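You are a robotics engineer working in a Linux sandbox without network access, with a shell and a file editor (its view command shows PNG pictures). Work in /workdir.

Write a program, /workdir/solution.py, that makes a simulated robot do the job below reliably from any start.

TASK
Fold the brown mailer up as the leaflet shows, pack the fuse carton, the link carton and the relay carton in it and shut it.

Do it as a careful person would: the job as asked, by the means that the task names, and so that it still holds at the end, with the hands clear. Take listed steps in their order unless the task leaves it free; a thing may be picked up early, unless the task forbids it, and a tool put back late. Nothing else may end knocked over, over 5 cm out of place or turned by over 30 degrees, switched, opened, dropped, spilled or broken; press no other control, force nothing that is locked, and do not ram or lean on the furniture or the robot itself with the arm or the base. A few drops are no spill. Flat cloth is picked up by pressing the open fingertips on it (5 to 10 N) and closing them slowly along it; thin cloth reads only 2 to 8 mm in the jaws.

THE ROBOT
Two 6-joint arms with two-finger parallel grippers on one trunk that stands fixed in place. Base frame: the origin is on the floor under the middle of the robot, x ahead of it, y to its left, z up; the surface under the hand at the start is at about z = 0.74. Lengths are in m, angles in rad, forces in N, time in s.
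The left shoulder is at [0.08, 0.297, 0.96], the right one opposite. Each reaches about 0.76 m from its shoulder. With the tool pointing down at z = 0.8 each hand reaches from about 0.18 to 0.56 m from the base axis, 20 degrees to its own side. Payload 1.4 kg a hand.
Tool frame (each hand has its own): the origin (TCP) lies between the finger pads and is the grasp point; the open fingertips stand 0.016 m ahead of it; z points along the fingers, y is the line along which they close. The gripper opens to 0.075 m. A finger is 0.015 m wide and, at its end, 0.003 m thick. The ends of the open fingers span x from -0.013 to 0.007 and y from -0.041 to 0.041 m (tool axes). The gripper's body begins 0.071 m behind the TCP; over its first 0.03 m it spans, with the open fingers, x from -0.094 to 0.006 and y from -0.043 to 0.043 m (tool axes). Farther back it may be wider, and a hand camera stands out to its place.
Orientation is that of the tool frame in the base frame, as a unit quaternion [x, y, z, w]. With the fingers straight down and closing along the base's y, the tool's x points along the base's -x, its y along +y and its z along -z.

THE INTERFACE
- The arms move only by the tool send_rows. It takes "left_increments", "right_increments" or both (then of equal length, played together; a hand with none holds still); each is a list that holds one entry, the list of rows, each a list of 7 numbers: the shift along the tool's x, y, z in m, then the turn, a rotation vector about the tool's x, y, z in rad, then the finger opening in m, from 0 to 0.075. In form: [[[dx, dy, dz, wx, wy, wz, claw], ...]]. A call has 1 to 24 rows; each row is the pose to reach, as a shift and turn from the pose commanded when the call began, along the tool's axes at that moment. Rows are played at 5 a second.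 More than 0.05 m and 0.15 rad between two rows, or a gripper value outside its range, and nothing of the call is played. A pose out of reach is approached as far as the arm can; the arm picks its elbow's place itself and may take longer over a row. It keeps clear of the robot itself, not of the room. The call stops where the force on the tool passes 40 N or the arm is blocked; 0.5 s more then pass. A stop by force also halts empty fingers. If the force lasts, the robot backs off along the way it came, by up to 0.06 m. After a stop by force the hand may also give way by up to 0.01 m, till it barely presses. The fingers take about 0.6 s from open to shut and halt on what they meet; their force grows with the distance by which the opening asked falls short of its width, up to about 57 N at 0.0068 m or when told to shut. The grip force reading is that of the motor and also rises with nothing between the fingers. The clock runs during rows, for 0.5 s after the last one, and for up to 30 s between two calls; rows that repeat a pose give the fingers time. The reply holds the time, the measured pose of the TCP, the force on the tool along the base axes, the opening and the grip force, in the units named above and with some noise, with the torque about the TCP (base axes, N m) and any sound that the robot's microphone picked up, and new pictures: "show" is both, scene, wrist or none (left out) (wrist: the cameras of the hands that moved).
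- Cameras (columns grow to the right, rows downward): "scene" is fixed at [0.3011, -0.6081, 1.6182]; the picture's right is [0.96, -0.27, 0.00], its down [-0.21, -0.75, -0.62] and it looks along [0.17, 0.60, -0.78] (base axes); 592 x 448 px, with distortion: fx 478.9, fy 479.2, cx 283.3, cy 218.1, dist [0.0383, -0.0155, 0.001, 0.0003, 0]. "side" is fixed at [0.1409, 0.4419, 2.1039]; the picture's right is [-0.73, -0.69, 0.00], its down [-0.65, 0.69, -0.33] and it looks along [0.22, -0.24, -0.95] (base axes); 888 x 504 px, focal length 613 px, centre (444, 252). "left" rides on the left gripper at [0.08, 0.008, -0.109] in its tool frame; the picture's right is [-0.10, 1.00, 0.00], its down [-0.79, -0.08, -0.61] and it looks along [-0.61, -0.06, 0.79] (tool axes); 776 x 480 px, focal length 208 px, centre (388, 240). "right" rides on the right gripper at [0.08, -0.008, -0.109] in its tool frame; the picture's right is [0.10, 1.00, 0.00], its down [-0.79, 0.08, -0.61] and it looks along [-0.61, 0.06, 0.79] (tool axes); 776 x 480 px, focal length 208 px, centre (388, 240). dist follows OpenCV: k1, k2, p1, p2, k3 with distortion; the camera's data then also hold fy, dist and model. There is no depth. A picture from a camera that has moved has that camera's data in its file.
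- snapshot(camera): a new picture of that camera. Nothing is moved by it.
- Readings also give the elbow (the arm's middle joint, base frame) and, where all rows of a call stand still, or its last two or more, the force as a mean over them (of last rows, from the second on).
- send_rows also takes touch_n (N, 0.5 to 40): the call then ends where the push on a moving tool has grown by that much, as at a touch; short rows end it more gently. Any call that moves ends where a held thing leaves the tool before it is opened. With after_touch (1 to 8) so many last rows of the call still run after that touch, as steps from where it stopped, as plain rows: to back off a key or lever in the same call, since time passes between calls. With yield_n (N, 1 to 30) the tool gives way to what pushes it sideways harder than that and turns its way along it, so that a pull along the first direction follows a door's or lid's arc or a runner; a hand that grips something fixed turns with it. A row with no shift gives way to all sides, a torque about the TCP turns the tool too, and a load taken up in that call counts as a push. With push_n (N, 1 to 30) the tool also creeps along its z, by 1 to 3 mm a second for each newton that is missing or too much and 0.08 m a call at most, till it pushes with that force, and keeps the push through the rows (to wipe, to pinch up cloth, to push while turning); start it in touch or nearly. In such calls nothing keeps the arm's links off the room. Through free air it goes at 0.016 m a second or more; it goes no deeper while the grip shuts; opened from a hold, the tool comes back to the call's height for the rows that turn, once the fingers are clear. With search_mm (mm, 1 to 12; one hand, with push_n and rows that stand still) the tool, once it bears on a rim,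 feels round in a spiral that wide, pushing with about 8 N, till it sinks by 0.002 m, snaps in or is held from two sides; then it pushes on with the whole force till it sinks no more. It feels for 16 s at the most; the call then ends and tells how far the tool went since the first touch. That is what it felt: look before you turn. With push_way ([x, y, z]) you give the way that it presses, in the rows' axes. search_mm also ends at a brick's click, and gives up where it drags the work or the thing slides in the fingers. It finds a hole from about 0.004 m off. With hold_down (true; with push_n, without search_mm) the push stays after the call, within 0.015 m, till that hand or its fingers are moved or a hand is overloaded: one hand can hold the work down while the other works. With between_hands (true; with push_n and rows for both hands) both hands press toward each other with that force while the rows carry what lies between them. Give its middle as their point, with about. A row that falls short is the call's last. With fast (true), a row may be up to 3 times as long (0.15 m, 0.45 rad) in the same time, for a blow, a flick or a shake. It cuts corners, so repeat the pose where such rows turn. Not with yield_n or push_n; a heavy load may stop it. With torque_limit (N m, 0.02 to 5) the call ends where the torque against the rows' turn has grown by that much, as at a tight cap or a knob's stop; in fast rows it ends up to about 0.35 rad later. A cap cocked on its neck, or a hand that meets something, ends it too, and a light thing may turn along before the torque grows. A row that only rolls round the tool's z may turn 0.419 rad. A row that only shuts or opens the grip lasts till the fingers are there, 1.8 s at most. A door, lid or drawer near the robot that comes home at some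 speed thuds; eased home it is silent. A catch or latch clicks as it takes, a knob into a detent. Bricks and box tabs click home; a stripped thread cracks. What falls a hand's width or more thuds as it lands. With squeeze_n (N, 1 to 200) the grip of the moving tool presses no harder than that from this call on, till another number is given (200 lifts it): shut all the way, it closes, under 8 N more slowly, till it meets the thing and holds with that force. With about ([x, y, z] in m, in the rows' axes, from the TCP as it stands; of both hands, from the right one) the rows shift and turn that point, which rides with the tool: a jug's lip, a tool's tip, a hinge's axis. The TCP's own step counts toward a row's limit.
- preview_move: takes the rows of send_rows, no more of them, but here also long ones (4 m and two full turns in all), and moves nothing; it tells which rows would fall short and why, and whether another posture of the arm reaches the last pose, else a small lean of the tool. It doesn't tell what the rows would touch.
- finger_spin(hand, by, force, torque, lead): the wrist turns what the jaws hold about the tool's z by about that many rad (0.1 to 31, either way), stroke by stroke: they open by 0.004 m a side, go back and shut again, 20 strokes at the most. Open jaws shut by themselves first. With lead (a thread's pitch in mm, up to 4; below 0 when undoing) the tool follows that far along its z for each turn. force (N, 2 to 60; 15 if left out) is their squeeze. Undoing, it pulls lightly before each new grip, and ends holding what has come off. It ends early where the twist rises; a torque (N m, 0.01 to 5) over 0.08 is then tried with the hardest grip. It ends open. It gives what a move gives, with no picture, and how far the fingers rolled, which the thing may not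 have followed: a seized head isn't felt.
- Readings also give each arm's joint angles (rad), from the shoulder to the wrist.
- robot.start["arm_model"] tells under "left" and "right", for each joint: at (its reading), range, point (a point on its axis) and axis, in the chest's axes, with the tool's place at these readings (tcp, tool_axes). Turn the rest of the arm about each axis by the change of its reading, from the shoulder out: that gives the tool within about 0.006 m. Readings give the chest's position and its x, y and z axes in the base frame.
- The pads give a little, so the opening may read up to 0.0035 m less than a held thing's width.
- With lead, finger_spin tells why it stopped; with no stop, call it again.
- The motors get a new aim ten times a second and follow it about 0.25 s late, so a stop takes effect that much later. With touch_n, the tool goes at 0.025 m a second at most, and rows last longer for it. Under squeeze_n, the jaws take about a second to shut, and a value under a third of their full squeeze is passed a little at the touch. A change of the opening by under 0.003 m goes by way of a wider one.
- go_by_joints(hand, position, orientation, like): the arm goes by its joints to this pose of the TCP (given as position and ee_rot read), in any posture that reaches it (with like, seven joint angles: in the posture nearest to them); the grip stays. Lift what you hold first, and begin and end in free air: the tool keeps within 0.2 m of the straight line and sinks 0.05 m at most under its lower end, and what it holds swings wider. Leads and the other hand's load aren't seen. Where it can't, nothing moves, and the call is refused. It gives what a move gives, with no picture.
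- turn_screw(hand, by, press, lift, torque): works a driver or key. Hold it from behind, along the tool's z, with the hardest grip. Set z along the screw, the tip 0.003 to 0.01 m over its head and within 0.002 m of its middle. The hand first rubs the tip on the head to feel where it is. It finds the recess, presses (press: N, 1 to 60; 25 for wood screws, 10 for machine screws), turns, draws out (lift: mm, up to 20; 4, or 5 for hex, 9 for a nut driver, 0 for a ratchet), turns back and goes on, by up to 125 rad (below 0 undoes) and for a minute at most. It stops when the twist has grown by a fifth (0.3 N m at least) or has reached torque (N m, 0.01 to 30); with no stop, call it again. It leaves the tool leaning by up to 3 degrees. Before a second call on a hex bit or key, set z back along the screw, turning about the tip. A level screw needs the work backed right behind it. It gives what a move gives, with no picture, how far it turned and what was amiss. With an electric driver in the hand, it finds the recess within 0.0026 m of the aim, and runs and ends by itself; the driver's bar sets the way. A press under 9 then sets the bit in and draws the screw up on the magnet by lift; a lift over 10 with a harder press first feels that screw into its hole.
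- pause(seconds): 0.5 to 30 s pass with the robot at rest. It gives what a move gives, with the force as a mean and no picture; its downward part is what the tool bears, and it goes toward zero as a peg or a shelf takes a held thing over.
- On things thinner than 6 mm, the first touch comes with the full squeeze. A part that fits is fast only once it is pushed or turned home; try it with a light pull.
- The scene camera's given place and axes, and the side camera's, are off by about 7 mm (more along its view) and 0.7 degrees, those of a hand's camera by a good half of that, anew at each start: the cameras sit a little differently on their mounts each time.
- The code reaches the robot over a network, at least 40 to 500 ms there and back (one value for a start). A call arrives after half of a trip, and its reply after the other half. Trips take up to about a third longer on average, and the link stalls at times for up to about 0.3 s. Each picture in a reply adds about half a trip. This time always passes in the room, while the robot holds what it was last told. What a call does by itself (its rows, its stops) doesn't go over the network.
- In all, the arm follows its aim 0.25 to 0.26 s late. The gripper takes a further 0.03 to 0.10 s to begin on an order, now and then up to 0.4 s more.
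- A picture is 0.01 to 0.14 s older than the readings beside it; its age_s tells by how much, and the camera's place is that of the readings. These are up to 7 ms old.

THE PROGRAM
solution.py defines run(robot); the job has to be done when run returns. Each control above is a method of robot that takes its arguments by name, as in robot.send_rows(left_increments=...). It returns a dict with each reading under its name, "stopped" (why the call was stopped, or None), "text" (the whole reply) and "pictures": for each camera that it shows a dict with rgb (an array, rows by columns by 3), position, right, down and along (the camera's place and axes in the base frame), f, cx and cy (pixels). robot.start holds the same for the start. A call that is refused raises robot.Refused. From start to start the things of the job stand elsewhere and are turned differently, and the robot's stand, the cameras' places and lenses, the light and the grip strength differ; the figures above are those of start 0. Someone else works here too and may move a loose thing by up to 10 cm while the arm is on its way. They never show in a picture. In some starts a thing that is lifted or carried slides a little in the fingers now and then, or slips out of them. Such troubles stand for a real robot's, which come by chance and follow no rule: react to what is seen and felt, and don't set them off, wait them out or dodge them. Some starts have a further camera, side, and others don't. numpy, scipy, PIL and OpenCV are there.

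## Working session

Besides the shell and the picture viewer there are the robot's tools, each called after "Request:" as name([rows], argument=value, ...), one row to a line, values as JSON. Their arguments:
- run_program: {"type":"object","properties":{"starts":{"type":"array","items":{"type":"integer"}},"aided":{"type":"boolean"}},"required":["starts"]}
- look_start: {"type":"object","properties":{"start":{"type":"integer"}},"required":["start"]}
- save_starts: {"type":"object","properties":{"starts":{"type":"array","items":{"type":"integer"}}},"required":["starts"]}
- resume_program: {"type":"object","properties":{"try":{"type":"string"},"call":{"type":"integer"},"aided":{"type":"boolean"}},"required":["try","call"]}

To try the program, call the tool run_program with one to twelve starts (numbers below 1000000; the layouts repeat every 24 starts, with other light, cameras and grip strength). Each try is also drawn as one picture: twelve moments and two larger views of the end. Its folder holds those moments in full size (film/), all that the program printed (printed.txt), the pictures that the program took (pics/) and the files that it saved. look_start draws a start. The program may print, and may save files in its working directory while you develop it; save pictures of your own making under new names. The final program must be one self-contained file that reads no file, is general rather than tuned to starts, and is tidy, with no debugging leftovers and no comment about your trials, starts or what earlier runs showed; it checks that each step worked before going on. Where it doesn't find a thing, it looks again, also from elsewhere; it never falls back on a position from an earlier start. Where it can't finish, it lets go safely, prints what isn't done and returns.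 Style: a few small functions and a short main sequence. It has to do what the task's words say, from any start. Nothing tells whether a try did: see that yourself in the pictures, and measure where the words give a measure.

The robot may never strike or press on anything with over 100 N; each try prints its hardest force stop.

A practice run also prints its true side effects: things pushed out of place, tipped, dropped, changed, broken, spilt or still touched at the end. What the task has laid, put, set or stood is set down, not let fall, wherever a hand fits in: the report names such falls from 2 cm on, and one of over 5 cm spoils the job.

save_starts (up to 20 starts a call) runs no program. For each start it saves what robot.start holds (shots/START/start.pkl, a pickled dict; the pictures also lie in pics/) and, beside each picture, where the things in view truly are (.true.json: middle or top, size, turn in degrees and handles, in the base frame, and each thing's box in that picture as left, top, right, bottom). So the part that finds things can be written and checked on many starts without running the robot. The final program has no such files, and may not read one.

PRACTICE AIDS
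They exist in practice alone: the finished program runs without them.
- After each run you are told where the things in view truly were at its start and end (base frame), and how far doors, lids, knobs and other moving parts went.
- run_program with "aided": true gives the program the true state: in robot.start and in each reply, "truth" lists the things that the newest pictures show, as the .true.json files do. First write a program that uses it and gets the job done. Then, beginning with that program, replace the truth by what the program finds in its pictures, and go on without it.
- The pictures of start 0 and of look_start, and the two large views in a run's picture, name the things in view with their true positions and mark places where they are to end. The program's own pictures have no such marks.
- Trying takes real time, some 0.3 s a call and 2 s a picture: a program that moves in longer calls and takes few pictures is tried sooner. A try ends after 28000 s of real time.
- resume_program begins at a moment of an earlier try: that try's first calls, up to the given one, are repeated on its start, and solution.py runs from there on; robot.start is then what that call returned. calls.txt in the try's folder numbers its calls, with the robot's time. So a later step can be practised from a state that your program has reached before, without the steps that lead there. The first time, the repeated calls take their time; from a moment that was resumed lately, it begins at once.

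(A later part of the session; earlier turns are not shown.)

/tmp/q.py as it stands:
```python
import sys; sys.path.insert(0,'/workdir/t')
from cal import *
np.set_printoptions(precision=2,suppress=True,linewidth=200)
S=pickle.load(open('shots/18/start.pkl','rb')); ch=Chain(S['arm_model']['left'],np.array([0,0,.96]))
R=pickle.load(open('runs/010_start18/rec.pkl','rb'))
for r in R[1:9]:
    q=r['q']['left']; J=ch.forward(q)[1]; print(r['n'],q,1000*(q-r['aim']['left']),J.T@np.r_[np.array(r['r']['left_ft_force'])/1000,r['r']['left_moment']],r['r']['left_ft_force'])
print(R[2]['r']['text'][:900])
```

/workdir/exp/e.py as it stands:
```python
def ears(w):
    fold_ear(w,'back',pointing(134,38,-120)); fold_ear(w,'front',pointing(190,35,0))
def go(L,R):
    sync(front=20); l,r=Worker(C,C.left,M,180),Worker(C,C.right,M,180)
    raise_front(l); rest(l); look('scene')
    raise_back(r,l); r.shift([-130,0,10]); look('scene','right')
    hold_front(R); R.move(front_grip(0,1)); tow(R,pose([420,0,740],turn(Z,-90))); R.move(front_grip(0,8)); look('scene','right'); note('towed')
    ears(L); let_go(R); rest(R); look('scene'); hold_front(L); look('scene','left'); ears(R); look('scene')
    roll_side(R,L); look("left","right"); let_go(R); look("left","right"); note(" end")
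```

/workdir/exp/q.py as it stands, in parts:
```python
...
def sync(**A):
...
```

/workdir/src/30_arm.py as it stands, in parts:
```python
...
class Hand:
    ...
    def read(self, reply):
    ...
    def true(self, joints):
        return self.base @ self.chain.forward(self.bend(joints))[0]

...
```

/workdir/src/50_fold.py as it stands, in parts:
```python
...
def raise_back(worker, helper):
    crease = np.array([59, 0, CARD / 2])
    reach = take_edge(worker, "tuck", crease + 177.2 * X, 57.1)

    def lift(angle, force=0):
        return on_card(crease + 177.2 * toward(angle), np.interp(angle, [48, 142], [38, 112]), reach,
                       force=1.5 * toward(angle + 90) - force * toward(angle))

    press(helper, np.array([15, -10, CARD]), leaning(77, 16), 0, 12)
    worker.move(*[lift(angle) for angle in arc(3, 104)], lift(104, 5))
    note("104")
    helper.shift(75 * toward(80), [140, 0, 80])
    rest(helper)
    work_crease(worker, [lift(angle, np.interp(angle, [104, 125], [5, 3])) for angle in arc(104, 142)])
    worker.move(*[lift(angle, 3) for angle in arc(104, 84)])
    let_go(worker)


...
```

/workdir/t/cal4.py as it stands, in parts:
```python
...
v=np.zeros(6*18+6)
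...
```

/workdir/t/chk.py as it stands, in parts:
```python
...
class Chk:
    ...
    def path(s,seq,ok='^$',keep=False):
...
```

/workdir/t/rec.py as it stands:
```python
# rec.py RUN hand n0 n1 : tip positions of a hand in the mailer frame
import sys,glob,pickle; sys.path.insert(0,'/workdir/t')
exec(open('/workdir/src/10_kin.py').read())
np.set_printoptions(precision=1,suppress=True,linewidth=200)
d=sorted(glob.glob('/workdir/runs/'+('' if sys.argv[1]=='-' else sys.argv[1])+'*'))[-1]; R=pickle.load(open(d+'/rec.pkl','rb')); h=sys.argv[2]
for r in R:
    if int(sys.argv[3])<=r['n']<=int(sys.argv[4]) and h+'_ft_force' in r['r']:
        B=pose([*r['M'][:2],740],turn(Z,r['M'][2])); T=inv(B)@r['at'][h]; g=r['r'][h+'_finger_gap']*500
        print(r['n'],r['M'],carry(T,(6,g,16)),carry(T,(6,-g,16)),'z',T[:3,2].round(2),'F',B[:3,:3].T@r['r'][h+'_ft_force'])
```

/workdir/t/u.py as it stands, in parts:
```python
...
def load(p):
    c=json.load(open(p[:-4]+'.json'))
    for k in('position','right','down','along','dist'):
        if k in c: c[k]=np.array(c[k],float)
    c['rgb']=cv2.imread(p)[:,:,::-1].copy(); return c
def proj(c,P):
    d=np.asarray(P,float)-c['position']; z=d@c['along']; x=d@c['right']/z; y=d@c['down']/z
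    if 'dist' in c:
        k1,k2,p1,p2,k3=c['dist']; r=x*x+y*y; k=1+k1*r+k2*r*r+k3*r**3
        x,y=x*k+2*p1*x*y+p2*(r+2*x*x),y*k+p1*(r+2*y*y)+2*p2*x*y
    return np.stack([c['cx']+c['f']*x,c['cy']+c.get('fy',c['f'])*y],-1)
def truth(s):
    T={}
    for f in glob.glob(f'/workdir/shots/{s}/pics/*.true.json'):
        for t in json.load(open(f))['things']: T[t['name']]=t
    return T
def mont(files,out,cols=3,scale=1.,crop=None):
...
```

```bash
cd /workdir; sed -i 's/104/98/g; s/np.array(\[15, -10, CARD\]), leaning(77, 16)/np.array([20, -10, CARD]), leaning(74, 16)/' src/50_fold.py; grep -n '98' src/50_fold.py
./b.sh exp/dev.py exp/q.py exp/e.py; time python3 t/fake.py 18 391 32 -177; sed -n 17,24p /tmp/fake/log.txt; tail -2 /tmp/fake/log.txt | cut -c1-150
```

```text
214:    worker.move(*[lift(angle) for angle in arc(3, 98)], lift(98, 5))
215:    note("98")
218:    work_crease(worker, [lift(angle, np.interp(angle, [98, 125], [5, 3])) for angle in arc(98, 142)])
219:    worker.move(*[lift(angle, 3) for angle in arc(98, 84)])
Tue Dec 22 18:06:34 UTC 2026
dry run ok
34 98 r err[-1.4 -0.8  1.5] F[0 1 6] g3.1  back=95.2 lid=3.9 tuck=-22.1
       Rf/tuck:76N Lf/floor:22N Lf/table:3 LF/front:4
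39 over r err[-1.4 -1.7  1.3] F[-1 -3  4] g3.1  back=138.0 lid=5.6 tuck=-31.9
       Rf/tuck:79N Lf/floor:12N Lf/table:3 LF/front:4
40  back r err[-1.1 -1.   0.4] F[-1 -1  4] g3.1  back=96.9 lid=1.1 tuck=-20.8
       Rf/tuck:61N
42 left r err[-0.2 -0.1 -0.1] F[ 0 -1  0] g26.0 (388, -32, -178, 0) back=77.5 lid=-0.2 tuck=-5.1
       Rf/tuck:60N
113  end r err[0.3 0.5 0. ] F[0 1 0] g26.0  
       
real	0m35.565s
user	0m35.434s
sys	0m0.156s
```

Request:
resume_program(try="046_start18", call=121, aided=true)

```text
start 18: the program ran to its end; ended at 664 s after 157 calls; force stops 0; side effects: mailer front is still touched; picture: runs/049_start18/film.png
truly, at the start (base frame, m): brown mailer middle [0.409, -0.043, 0.741], turned -93.0 degrees; fuse carton middle [0.433, 0.261, 0.754], turned -68.0 degrees; brown mailer inside top [0.413, -0.043, 0.743], turned -93.0 degrees; link carton middle [0.328, -0.363, 0.752], turned -79.0 degrees; relay carton middle [0.325, 0.262, 0.755], turned -172.0 degrees; brown mailer right front ear middle [0.313, -0.165, 0.741], turned to -0.0 degrees (shut 90.0, open 0.0); brown mailer front wall middle [0.319, -0.038, 0.741], turned to 0.0 degrees (shut 90.0, open 0.0); brown mailer right outer wall middle [0.402, -0.178, 0.741], turned to -0.0 degrees (shut 90.0, open 0.0); brown mailer right wall top middle [0.4, -0.213, 0.741], turned to 0.0 degrees (shut 90.0, open 0.0); brown mailer right inner wall middle [0.398, -0.247, 0.741], turned to 0.0 degrees (shut 90.0, open 0.0); brown mailer right back ear middle [0.491, -0.174, 0.741], turned to 0.0 degrees (shut 90.0, open 0.0); brown mailer back wall middle [0.499, -0.048, 0.741], turned to -0.0 degrees (shut 90.0, open 0.0); brown mailer left front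 ear middle [0.326, 0.087, 0.741], turned to -0.0 degrees (shut 90.0, open 0.0); brown mailer left outer wall middle [0.416, 0.092, 0.741], turned to -0.0 degrees (shut 90.0, open 0.0); brown mailer left wall top middle [0.418, 0.126, 0.741], turned to 0.0 degrees (shut 90.0, open 0.0); brown mailer left back ear middle [0.504, 0.078, 0.741], turned to 0.0 degrees (shut 90.0, open 0.0)
truly, at the end (base frame, m): brown mailer middle [0.427, 0.008, 0.742], turned -90.0 degrees; fuse carton middle [0.438, 0.296, 0.754], turned -45.0 degrees; brown mailer inside top [0.431, 0.008, 0.743], turned -90.0 degrees; link carton middle [0.339, -0.325, 0.752], turned -80.0 degrees; brown mailer front wall middle [0.368, 0.008, 0.773], turned to 90.2 degrees (shut 90.0, open 0.0); brown mailer right front ear middle [0.394, -0.093, 0.772], turned to 87.6 degrees (shut 90.0, open 0.0); brown mailer left front ear middle [0.394, 0.108, 0.772], turned to 90.7 degrees (shut 90.0, open 0.0); brown mailer right back ear middle [0.472, -0.094, 0.779], turned to 85.2 degrees (shut 90.0, open 0.0); brown mailer right outer wall middle [0.427, -0.127, 0.742], turned to 0.4 degrees (shut 90.0, open 0.0); brown mailer right wall top middle [0.427, -0.161, 0.742], turned to 0.2 degrees (shut 90.0, open 0.0); brown mailer left back ear middle [0.472, 0.11, 0.779], turned to 85.3 degrees (shut 90.0, open 0.0); brown mailer left outer wall middle [0.427, 0.143, 0.742], turned to 0.2 degrees (shut 90.0, open 0.0); brown mailer back wall middle [0.497, 0.008, 0.771], turned to 69.1 degrees (shut 90.0, open 0.0); brown mailer right inner wall middle [0.427, -0.196, 0.743], turned to 0.3 degrees (shut 90.0, open 0.0); brown mailer right lid wing middle [0.529, -0.107, 0.855], turned to 0.1 degrees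 (shut 90.0, open 0.0); brown mailer left wall top middle [0.427, 0.178, 0.742], turned to 0.1 degrees (shut 90.0, open 0.0)
truly, parts that move: brown mailer right front ear turns from 90 (shut) to 0 (open) degrees: -0 at the start, -6.7 to 153.4 on the way, 87.6 at the end; brown mailer front wall turns from 90 (shut) to 0 (open) degrees: 0 at the start, 0 to 139.4 on the way, 90.2 at the end; brown mailer right outer wall turns from 90 (shut) to 0 (open) degrees: -0 at the start, -0 to 3.3 on the way, 0.4 at the end; brown mailer right wall top turns from 90 (shut) to 0 (open) degrees: 0 at the start, 0 to 5.6 on the way, 0.2 at the end; brown mailer right inner wall turns from 90 (shut) to 0 (open) degrees: 0 at the start, -0.1 to 5.6 on the way, 0.3 at the end; brown mailer right back ear turns from 90 (shut) to 0 (open) degrees: 0 at the start, -3.4 to 143 on the way, 85.2 at the end; brown mailer back wall turns from 90 (shut) to 0 (open) degrees: -0 at the start, -0.1 to 136.8 on the way, 69.1 at the end; brown mailer left front ear turns from 90 (shut) to 0 (open) degrees: -0 at the start, -6.7 to 151.8 on the way, 90.7 at the end
```

```bash
cd /workdir; cat $(ls -d runs/* | tail -1)/log.txt
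```

```text
5  sync r err[ 0.2 -0.1 -0. ] F[-1  0  0] g0.0 (391, 32, -177.0, 0) front=19.8
9 scoop l err[0.  2.  2.6] F[0 0 1] g2.4 (392, 22, -178.0, 0) front=36.2
14 over l err[-4.2  1.3  5. ] F[-1  2  8] g2.3 (399, 37, -177.0, 0) front=139.4 front earL=-6.7 front earR=-6.7
15  back l err[-6.7 -3.7  7.8] F[ 3 -1 17] g2.2 (402, 38, -177.0, 0) front=86.5 front earL=-1.0 front earR=-1.0
18 left l err[-0.5  0.1 -1.1] F[-1  0 -1] g26.6 (394, -29, -175.0, 0) front=83.0
27 span 49.8 inside 8 g -30.2 r err[  2.4  -6.4 -12.1] F[-1  1  8] g26.9 (394, -30, -175.0, 0) tuck=16.8
30  rel r err[ 0.2 -0.1 -0.5] F[ 0  0 -2] g63.7  
37 span 33.2 inside 8 g -4.2 r err[ 2.9  1.6 -1.6] F[-1  1 14] g50.9  tuck=53.9
41  rel r err[ 0.4  1.1 -0.7] F[-1  0 -1] g61.9 (394, -29, -175.0, 0) tuck=23.2
45 scoop r err[0.9 0.3 0. ] F[-1  2  1] g2.3 (393, -27, -175.0, 0) tuck=37.0
51 98 r err[ 1.4  1.6 -0.6] F[-1 -1  9] g2.3 (394, -29, -175.0, 0) back=92.3 tuck=-22.0 lid=7.5
57 over r err[-1.1  1.3  0.7] F[ 2 -2  4] g2.3 (395, -30, -175.0, 0) back=136.8 back earR=-3.4 tuck=-32.2
58  back r err[-0.3 -0.8 -1.1] F[-1 -2  5] g2.3 (395, -34, -175.0, 0) back=99.8 back earL=-1.2 back earR=-1.2 tuck=-23.2 lid=0.9
61 left r err[ 0.1  0.8 -0.4] F[ 1 -1 -4] g25.9 (395, -35, -175.0, 0) back=78.8 tuck=-7.4 lid=-0.1
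69 hold front r err[ 1.3  0.  -0.3] F[-1 -1 11] g2.5 (395, -34, -175.0, 0) front=89.6
75 towed r err[-0.5  2.4 -0.1] F[-2  1 10] g2.5 (424, 1, -91.0, 0) back=72.7
77  at ear l err[-0.1 -0.1  0.8] F[ 0  3 -1] g0.1  
81 152 l err[-0.7 -0.  -0.8] F[-1  1  0] g0.1  back=69.5 back earL=143.2
84 rel l err[0.3 0.7 0.2] F[ 0  3 -1] g0.1  back earL=85.5
87  at ear l err[ 0.4 -0.3 -0.2] F[-1  1  0] g0.1  
91 152 l err[-2.1 -0.3 -1.5] F[0 1 0] g0.1  front earL=151.8
94 rel l err[ 0.2 -1.   0.2] F[ 0  4 -2] g0.1  front earL=90.9
96 left r err[ 0.5 -0.7 -1.3] F[-2  3 -1] g25.5  front=83.2
103 hold front l err[-1.6  0.8  0.2] F[-3 -4 10] g2.8  front=89.7
107  at ear r err[ 0.  -1.2  1.6] F[0 2 0] g0.0  
111 152 r err[ 0.7 -1.4 -0.3] F[ 0 -1  1] g0.0 (425, 1, -91.0, 0) back earR=143.0
114 rel r err[-0.   0.5 -2.2] F[ 0  1 -2] g0.0  back earR=85.4
117  at ear r err[-0.1 -0.9  1.3] F[1 0 1] g0.0  
121 152 r err[ 1.2 -0.1 -0.6] F[ 1  1 -1] g0.0  front earR=153.4
124 rel r err[0.9 0.  1. ] F[ 0  4 -1] g0.0  front earR=91.9
128 lifted l err[ 0.1  0.6 -0.3] F[ 2  4 -2] g2.8 (424, 1, -91.0, 11) front=79.5
131 down l err[-13.5  -1.6  -1.4] F[-10  -1  27] g2.6 (426, 16, -90.0, 0) front=90.7 outerR=1.7 rimR=5.6 innerR=5.6
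133 under 30.0 r err[0.3 0.  0.7] F[ 0  2 -2] g0.0  outerR=0.5 rimR=0.2 innerR=0.3
135 under 60.0 r err[ 0.1 -2.2 -0.1] F[ 1  1 -2] g0.0  
137 under 90.0 r err[ 0.2 -1.2 -0.3] F[ 1 -3  2] g0.0  
139 astride 120 r err[ 0.5 -0.5  0.5] F[ 0 -2  3] g39.6 (426, 15, -90.0, 0) 
141 astride 150 r err[ 0.5 -1.4  0.7] F[ 2 -3  3] g70.2  
143 astride 180 r err[ 0.9 -1.1  0. ] F[ 1 -1 -2] g60.3  
145 astride 210 r err[ 0.7 -0.8  0.6] F[ 1  0 -3] g46.0  
147 astride 240 r err[-0.   0.3  0.3] F[ 3 -3  2] g28.1  
149 astride 270 r err[-2.   0.7  1.1] F[ 1 -2  2] g8.3  front earR=74.4
151 squeezed r err[-4.3  3.   1.7] F[ 0 -1  0] g2.5 (427, 9, -90.0, 0) front earR=87.5
155 left r err[-0.5  0.5 -1. ] F[ 0  1 -1] g26.3 (427, 8, -90.0, 0) 
157  end r err[-0.5  0.5 -1. ] F[ 0  1 -1] g26.3  
```

```bash
cd /workdir
python3 t/rec.py 049 right 125 132; python3 t/rec.py 049 left 125 132;  python3 - <<'E'
import sys,glob,pickle; sys.path.insert(0,'t')
from u import *
R=pickle.load(open('runs/049_start18/rec.pkl','rb'))
ims=[r['pics']['scene']['rgb'][:,:,::-1] for r in R if r['n'] in(111,128,131,147)]
mont(ims,'v/a.jpg',2,1.8,(120,80,440,360))
E
sed -n 243,250p runs/049_start18/calls.txt
```

```text
126 (425, 1, -91.0, 0) [261.7 -47.7  48.9] [261.7 -47.7  48.9] z [-0.8  0.4 -0.5] F [-0.3  0.3  1.3]
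127 (424, 1, -91.0, 10) [261.5 -46.7  48.8] [261.5 -46.7  48.8] z [-0.8  0.4 -0.5] F [-0.2  0.4  0.1]
129 (425, 17, -90.0, 6) [234.5 -40.4  15.9] [234.5 -40.4  15.9] z [-0.8  0.5 -0.5] F [ 9.5 -1.2 15. ]
130 (426, 16, -90.0, 0) [233.1 -40.9  15.6] [233.1 -40.9  15.6] z [-0.7  0.5 -0.5] F [ 8.4 -1.5 13.4]
132 (426, 16, -90.0, 0) [214.9 -51.9  52.3] [214.9 -51.9  52.3] z [-0.8  0.4 -0.5] F [ 0.3  1.7 -1.7]
126 (425, 1, -91.0, 0) [-30.9 -57.6  36.9] [-30.9 -60.4  36.9] z [ 0.6  0.  -0.8] F [-0.5 -1.3  9.7]
127 (424, 1, -91.0, 10) [-29.9 -56.   60.4] [-29.9 -58.8  60.4] z [ 0.6 -0.  -0.8] F [ 1.5  3.8 -1.5]
129 (425, 17, -90.0, 6) [-25.9 -58.3  57.3] [-25.9 -61.1  57.3] z [ 0.5 -0.  -0.9] F [-2.7  1.2  0. ]
130 (426, 16, -90.0, 0) [-29.8 -59.7  35.6] [-29.7 -62.3  35.6] z [ 0.5 -0.  -0.9] F [-9.6 -0.5 27.2]
132 (426, 16, -90.0, 0) [-29.7 -59.8  35.5] [-29.6 -62.4  35.5] z [ 0.5 -0.  -0.9] F [-9.8  0.1 27. ]
243 618.2 s send_rows
244 620.5 s send_rows
245 620.8 s snapshot
246 621.2 s snapshot
247 625.6 s send_rows
248 627.2 s send_rows
249 627.5 s snapshot
250 630.2 s send_rows
```

View /workdir/v/a.jpg

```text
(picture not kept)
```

```bash
cd /workdir
cp src/50_fold.py exp/50_fold_049.py; cat t/cal.py t/cal4.py exp/cal.py; python3 - <<'E'
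import pickle,numpy as np
s=pickle.load(open('shots/18/start.pkl','rb')); print({k:(v if k!='rgb' else v.shape) for k,v in s['pictures']['scene'].items()}); print({k:(v if k!='rgb' else v.shape) for k,v in s['pictures']['left'].items()})
E
```

```text
import sys,pickle; sys.path.insert(0,'/workdir/t')
from u import *
exec(open('/workdir/src/10_kin.py').read()+open('/workdir/src/20_model.py').read())
from scipy.ndimage import map_coordinates
def outline(step=4):
    P=[];N=[];ID=[]
    for n,(_,_,_,o) in PANELS.items():
        for k,(a,b) in enumerate(zip(o,np.roll(o,-1,0))):
            L=np.linalg.norm(b-a); t=(b-a)/L; nn=np.array([t[1],-t[0]]); m=max(1,int(L/step))
            for s in (np.arange(m)+.5)/m:
                p=a+s*(b-a); q=p+5*nn
                if all(cv2.pointPolygonTest(v[3].astype(np.float32),tuple(q),False)<0 for v in PANELS.values()): P.append([*p,3]);N.append([*nn,0]);ID.append((n,k))
    return np.array(P),np.array(N),ID
OP,ON,OID=outline()
def campose(c): return pose(1000*c['position'],Rotation.from_matrix(np.c_[c['right'],c['down'],c['along']]).as_matrix())
def pr(c,C,P):
    return proj(dict(c,position=C[:3,3],right=C[:3,0],down=C[:3,1],along=C[:3,2]),P)
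def fit(c,C):
    im=cv2.GaussianBlur(c['rgb'].astype(np.float32),(0,0),0.6); s=im.sum(-1)+20
    f=(im[...,0]-im[...,1])/s
    for w in(30,20,10,5,3,3):
        P=OP.copy(); facing=((C[:3,3]-P)*ON).sum(1)>0; P[facing,2]=0
        front=(P-C[:3,3])@C[:3,2]>20
        uv=pr(c,C,P); t=pr(c,C,P+np.cross(Z,ON))-uv; n=np.c_[t[:,1],-t[:,0]]; n/=np.linalg.norm(n,axis=1)[:,None]
        sc=((pr(c,C,P+ON)-uv)*n).sum(1); n*=np.sign(sc)[:,None]
        k=np.arange(-w-2.5,w+2.6,0.5); q=uv[:,None]+k[None,:,None]*n[:,None]
        v=map_coordinates(f,[q[...,1],q[...,0]],order=1,cval=np.nan)
        a,b=v[:,:-10],v[:,10:]; g=v[:,4:-6]-v[:,6:-4]
        g=np.where((a>0.04)&(b<-0.06)&front[:,None],g,0); g=np.nan_to_num(g)
        i=g.argmax(1); ok=g.max(1)>0.01; r=np.arange(len(i))
        seg=np.stack([v[r,i+j] for j in range(11)],1); fr=((seg-seg[:,-1:])/(seg[:,:1]-seg[:,-1:]+1e-9)).clip(0,1)
        off=k[i]+(fr.sum(1)-0.5)*0.5
        tg=(uv+off[:,None]*n)[ok]
        if ok.sum()<40: return None
        res=least_squares(lambda x:((pr(c,C@nudge(x),P[ok])-tg)*n[ok]).sum(1),np.zeros(6),x_scale=[1,1,1,.005,.005,.005],loss='cauchy',f_scale=max(w/6,.5))
        C=C@nudge(res.x)
    cov=np.linalg.inv(res.jac.T@res.jac)
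    return dict(C=C,n=ok.sum(),mad=np.median(abs(res.fun)),sd=np.sqrt(np.diag(cov)),res=[(OID[j],-e/abs(sc[j]),facing[j]) for j,e in zip(np.nonzero(ok)[0],res.fun) if abs(sc[j])>0.7],P=P[ok],tg=tg,nn=n[ok])
if __name__=='__main__':
  out={}
  np.set_printoptions(precision=1,suppress=True,linewidth=200)
  for s in(22,23,18):
    d=f'/workdir/runs/005_start{s}/'; L=pickle.load(open(d+'log.pkl','rb'))
    t=truth(s)['brown mailer']; B=pose([t['centre'][0]*1000,t['centre'][1]*1000,740],turn(Z,t['yaw']))
    out[s]=dict(B=B,L=L,obs=[])
    for h in('left','right'):
      for f in sorted(glob.glob(d+f'pics/*_{h}.png'))[1:]:
        c=load(f); C0=campose(c)
        Ts=[pose(1000*np.array(r[h+'_position']),Rotation.from_quat(r[h+'_ee_rot']).as_matrix()) if r else np.eye(4) for r in L]
        i=np.argmin([np.linalg.norm(carry(T,[80,0,-109])-C0[:3,3]) for T in Ts]); T=Ts[i]
        r=fit(c,np.linalg.inv(B)@C0)
        if r is None or r['mad']>0.5 or r['sd'][:3].max()>2: continue
        M=np.linalg.inv(T)@C0; Tt=B@r['C']@np.linalg.inv(M)
        if s==22: print(h,i,r['n'],round(r['mad'],2),r['sd'][:3],'dpos',Tt[:3,3]-T[:3,3],'drot',np.degrees(offset(T,Tt)[3:]),'track',T[:3,3]-L[i]['aim'][:3,3],L[i][h+'_ft_force'])
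        out[s]['obs'].append(dict(r,h=h,i=i,T=T,M=M,Tt=Tt,c={k:v for k,v in c.items() if k!='rgb'}))
  pickle.dump(out,open('/workdir/t/cal.pkl','wb'))
  from collections import defaultdict
  D=defaultdict(list)
  for s in out:
    for o in out[s]['obs']:
        for k,e,fc in o['res']: D[k].append(e); D['facing',fc].append(e)
  print('; '.join(f'{k} {np.median(v):.1f}' for k,v in sorted(D.items(),key=str) if abs(np.median(v))>0.3 or k[0]=='facing'))
from cal import *
np.set_printoptions(precision=2,suppress=True,linewidth=200)
out=pickle.load(open('/workdir/t/cal.pkl','rb')); sets=[]
for s in out:
  D=out[s]; L=D['L']
  for h in('left','right'):
    ch=Chain(L[0]['arm_model'][h],np.array(L[0]['chest position'])); O=[o for o in D['obs'] if o['h']==h]
    for o in O:
        o['q']=ch.inverse(o['T'],np.array(L[o['i']][h+'_joint angles'])[ch.used]); T,J=ch.forward(o['q']); o['g']=J[2]+np.cross(J[3:].T,T[:3,:3]@[-35,0,-85])[:,2]
        f=lambda x:((pr(o['c'],o['C']@nudge(x),o['P'])-o['tg'])*o['nn']).sum(1)
        J=np.array([(f(1e-5*v)-f(0*v))/1e-5 for v in np.eye(6)]).T
        cov=np.linalg.inv(J.T@J)*0.6**2+np.diag([.3,.3,.3,.0015,.0015,.0015])**2; o['W']=np.linalg.cholesky(np.linalg.inv(cov)).T
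    M=O[0]['M']@nudge(np.mean([offset(O[0]['M'],o['M']) for o in O],0))
    sets.append((s,h,D,ch,O,M))
pri=np.r_[[.01,.01,.01,.05,.03,.03],[4]*3,[.007]*3,15,15,15,.02,.02,.02]
def rs(y,sag,st,E=0):
    s,h,D,ch,O,M=st; x=y*pri; S=pose(ch.points[0]); base=S@nudge(x[12:])@np.linalg.inv(S); Mm=M@nudge(x[6:12])
    Ts=[base@ch.forward(o['q']+x[:6]-sag*1e-5*o['g'])[0] for o in O]
    if E:
        e=np.array([(D['B']@o['C']@np.linalg.inv(Mm)-T)[:3,3] for o,T in zip(O,Ts)])
        print(s,h,np.sqrt((e**2).mean(0)),np.degrees(x[:6]),x[6:9],x[12:15],np.degrees(x[15:]))
        return dict(bias=x[:6],M=Mm,base=base)
    return np.concatenate([o['W']@offset(D['B']@o['C'],T@Mm) for o,T in zip(O,Ts)]+[y])
v=np.zeros(6*18+6)
for it in range(3):
    Js=[];Rs=[]
    for k,st in enumerate(sets):
        idx=np.r_[k*18:k*18+18,108:114]; f=lambda u:rs(u[:18],u[18:],st); r0=f(v[idx]); J=np.zeros((len(r0),114)); J[:,idx]=np.array([(f(v[idx]+1e-3*e)-r0)/1e-3 for e in np.eye(24)]).T; Js.append(J);Rs.append(r0)
    v-=np.linalg.lstsq(np.vstack(Js+[np.eye(114)[108:]*.1]),np.concatenate(Rs+[v[108:]*.1]),rcond=None)[0]
print(v[108:])
CAL={}
for k,st in enumerate(sets): CAL[st[:2]]=rs(v[k*18:k*18+18],v[108:],st,1); CAL[st[0]]=st[2]['B']
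pickle.dump(CAL,open('/workdir/t/CAL.pkl','wb'))

import pickle
def read(r,h): return pose(1000*np.array(r[h+'_position']),Rotation.from_quat(r[h+'_ee_rot']).as_matrix())
def run(robot):
    s=robot.start; H=('left','right')
    ch={h:Chain(s['arm_model'][h],np.array([0,0,0.96])) for h in H}
    aim={h:read(s,h) for h in H}; L=[dict(s,pictures=None)]
    rng=np.random.default_rng(1)
    def path(h,T):
        d=offset(aim[h],T); n=int(max(np.linalg.norm(d[:3])/40,np.linalg.norm(d[3:])/0.14))+1
        return [d*i/n for i in range(1,n+1)]
    def ok(h,T):
        q=ch[h].home; P=path(h,T)
        for d in P:
            q=ch[h].inverse(aim[h]@nudge(d),q)
            if q is None or q[2]<0.45 or (q<ch[h].limits[:,0]+0.06).any() or (q>ch[h].limits[:,1]-0.06).any(): return False
        return len(P)<23
    def go(h,T,**k):
        P=path(h,T)
        r=robot.send_rows(**{h+'_increments':[[[*(d[:3]/1000).tolist(),*d[3:].tolist(),0.0] for d in P+P[-1:]]]},**k)
        aim[h]=T
        if r['stopped'] or 'reach' in r['text']: print(r['text'])
        L.append(dict(r,pictures=None,aim=T,hand=h,call=len(L)))
    for h,sg in zip(H,(1,-1)): go(h,pose([250,sg*450,1000],pointing(sg*30,10)))
    robot.snapshot(camera='scene'); L.append(None)
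    for h,sg in zip(H,(1,-1)):
        n=0
        while n<22:
            T=pose([rng.uniform(330,540),rng.uniform(-120,200) if sg>0 else rng.uniform(-150,130),rng.uniform(815,920)],turn(Z,-sg*45)@turn(Y,-rng.uniform(0,55))@turn(X,rng.uniform(-35,35))@pointing(0,0,rng.uniform(-100,100)))
            if ok(h,T): go(h,T,show='wrist'); n+=1
        go(h,pose([350,sg*200,950],pointing(-sg*20,10)))
        go(h,pose([250,sg*450,1000],pointing(sg*30,10)))
    pickle.dump(L,open('log.pkl','wb'))
{'position': array([ 0.6945, -0.5083,  1.595 ]), 'right': array([0.8913, 0.4535, 0.    ]), 'down': array([ 0.3549, -0.6975, -0.6225]), 'along': array([-0.2823,  0.5548, -0.7826]), 'f': 479.2, 'cx': 283.3, 'cy': 218.1, 'fy': 479.6, 'dist': array([ 0.0383, -0.0155,  0.001 ,  0.0003,  0.    ]), 'model': 'radial', 'age_s': 0.038, 'rgb': (448, 592, 3)}
{'position': array([0.1791, 0.4715, 1.1208]), 'right': array([0.0899, 0.9959, 0.0109]), 'down': array([ 0.7877, -0.0778,  0.6111]), 'along': array([ 0.6094, -0.0463, -0.7915]), 'f': 208.2, 'cx': 388.0, 'cy': 240.0, 'age_s': 0.033, 'rgb': (480, 776, 3)}
```

```bash
cd /workdir; cat > /tmp/c.py <<'E'
import sys,pickle; sys.path.insert(0,'/workdir/t')
from u import *
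exec(open('/workdir/src/10_kin.py').read()+open('/workdir/src/20_model.py').read())
np.set_printoptions(precision=2,suppress=True,linewidth=200)
S={}; tiles=[]
for s in range(24):
    T=truth(s); st=pickle.load(open(f'/workdir/shots/{s}/start.pkl','rb'))
    print(s,*[f"{n[:4]}{[round(1000*v) for v in T[n]['centre'][:2]]}{T[n]['yaw']:.0f}" if n in T else n[:4]+'?' for n in('brown mailer','fuse carton','relay carton','link carton')])
    for cam,c in st['pictures'].items():
        if cam=='side': continue
        for t in json.load(open(glob.glob(f'/workdir/shots/{s}/pics/*{cam}.true.json')[0]))['things']:
            if 'carton' in t['name']:
                S.setdefault(t['name'],set()).add(tuple(t['size']))
                k=[k for k in t if 'box' in k][0]; l,tp,r,b=[int(v) for v in t[k]]; cx,cy=(l+r)//2,(tp+b)//2
                im=cv2.getRectSubPix(c['rgb'],(64,64),(cx,cy)); tiles.append(im[:,:,::-1].copy())
print(S,len(tiles)); mont(tiles[:140],'/workdir/v/a.jpg',20,1)
E
python3 /tmp/c.py
```

```text
0 brow[402, 108]-116 fuse[311, 349]74 rela[404, 368]-100 link[508, -333]77Traceback (most recent call last):
  File "/tmp/c.py", line 14, in <module>
    k=[k for k in t if 'box' in k][0]; l,tp,r,b=[int(v) for v in t[k]]; cx,cy=(l+r)//2,(tp+b)//2
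      ~~~~~~~~~~~~~~~~~~~~~~~~~~~~^^^
IndexError: list index out of range
```

View /workdir/v/a.jpg

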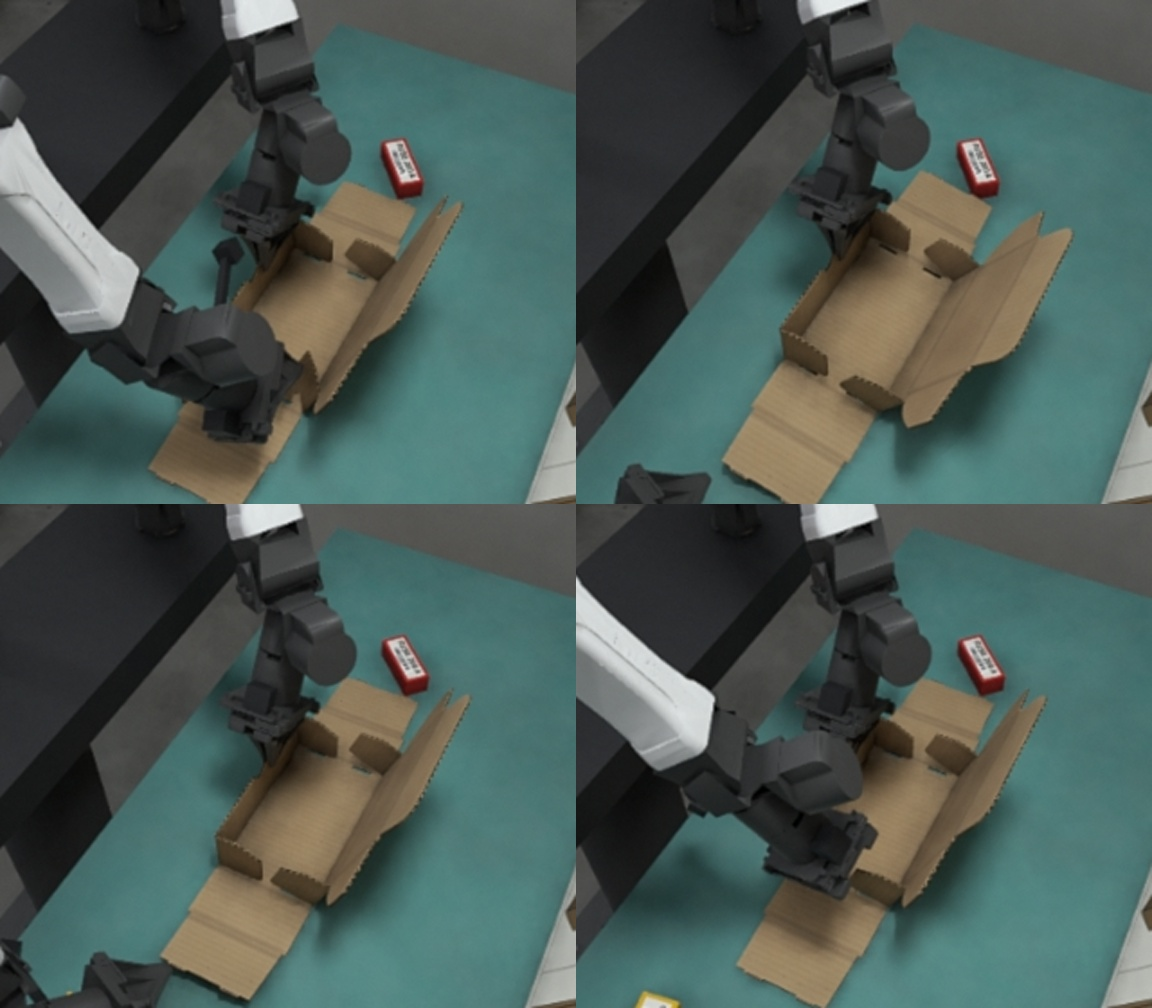

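```bash
cd /workdir; rm v/a.jpg; python3 - <<'E'
s=open('/tmp/c.py').read()
s=s.replace("k=[k for k in t if 'box' in k][0]","k=[k for k in t if isinstance(t[k],list) and len(t[k])==4][0]")
open('/tmp/c.py','w').write(s)
E
python3 /tmp/c.py
```

```text
0 brow[402, 108]-116 fuse[311, 349]74 rela[404, 368]-100 link[508, -333]77Traceback (most recent call last):
  File "/tmp/c.py", line 14, in <module>
    k=[k for k in t if isinstance(t[k],list) and len(t[k])==4][0]; l,tp,r,b=[int(v) for v in t[k]]; cx,cy=(l+r)//2,(tp+b)//2
      ~~~~~~~~~~~~~~~~~~~~~~~~~~~~~~~~~~~~~~~~~~~~~~~~~~~~~~~~^^^
IndexError: list index out of range
```

```bash
cd /workdir; python3 - <<'E'
s=open('/tmp/c.py').read()
a=s.index("k=[k for k"); b=s.index("\n",a)
s=s[:a]+"cx,cy=map(float,proj(c,t['centre']))"+s[b:]
open('/tmp/c.py','w').write(s)
E
python3 /tmp/c.py && ls v/a.jpg
```

```text
0 brow[402, 108]-116 fuse[311, 349]74 rela[404, 368]-100 link[508, -333]77
1 brow[408, 50]-85 fuse[682, 345]134 rela[396, 428]-178 link[565, -184]76
2 brow[465, -159]36 fuse[461, 355]167 rela[352, 233]105 link[507, -381]100
3 brow[526, -142]86 fuse[387, 174]133 rela[591, 246]27 link[449, -539]-143
4 brow[526, -55]145 fuse[503, 199]-69 rela[351, 305]-78 link[604, -403]178
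5 brow[525, 57]75 fuse[427, 364]167 rela[574, 366]-50 link[402, -235]-168
6 brow[479, 99]-147 fuse[374, 313]-170 rela[620, 388]-73 link[296, -139]170
7 brow[374, -50]-87 fuse[298, 295]-63 rela[579, 190]87 link[342, -398]152
8 brow[417, -91]-111 fuse[490, 317]81 rela[385, 239]-139 link[429, -424]53
9 brow[512, -4]155 fuse[562, 260]-122 rela[390, 201]35 link[574, -313]36
10 brow[446, -85]-64 fuse[380, 196]23 rela[515, 193]-168 link[479, -504]-21
11 brow[480, 16]171 fuse[378, 247]160 rela[433, 361]-155 link[460, -346]-41
12 brow[436, 108]-101 fuse[345, 354]87 rela[463, 406]71 link[379, -370]142
13 brow[398, 113]-85 fuse[595, 364]-16 rela[402, 469]174 link[633, -240]17
14 brow[501, 76]-140 fuse[525, 351]120 rela[385, 350]154 link[508, -279]6
15 brow[423, 20]-111 fuse[499, 366]-9 rela[373, 314]166 link[555, -350]-63
16 brow[498, 42]-170 fuse[388, 233]81 rela[432, 413]-38 link[457, -372]45
17 brow[487, -147]5 fuse[501, 359]173 rela[356, 346]-126 link[475, -357]-128
18 brow[409, -43]-93 fuse[433, 261]-68 rela[325, 262]-172 link[328, -363]-79
19 brow[429, 76]-76 fuse[302, 408]-177 rela[505, 317]155 link[359, -314]-162
20 brow[455, -161]-51 fuse[423, 71]-82 rela[409, 203]-111 link[355, -493]85
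21 brow[485, -91]-122 fuse[350, 235]-156 rela[456, 300]-86 link[509, -382]3
22 brow[454, 46]-89 fuse[479, 416]-91 rela[624, 507]13 link[613, -283]-21
23 brow[429, 7]-96 fuse[483, 275]-171 rela[579, 296]110 link[554, -250]-48
{'fuse carton': {(0.085, 0.034, 0.028)}, 'link carton': {(0.075, 0.04, 0.024)}, 'relay carton': {(0.05, 0.036, 0.03)}} 216
v/a.jpg
```

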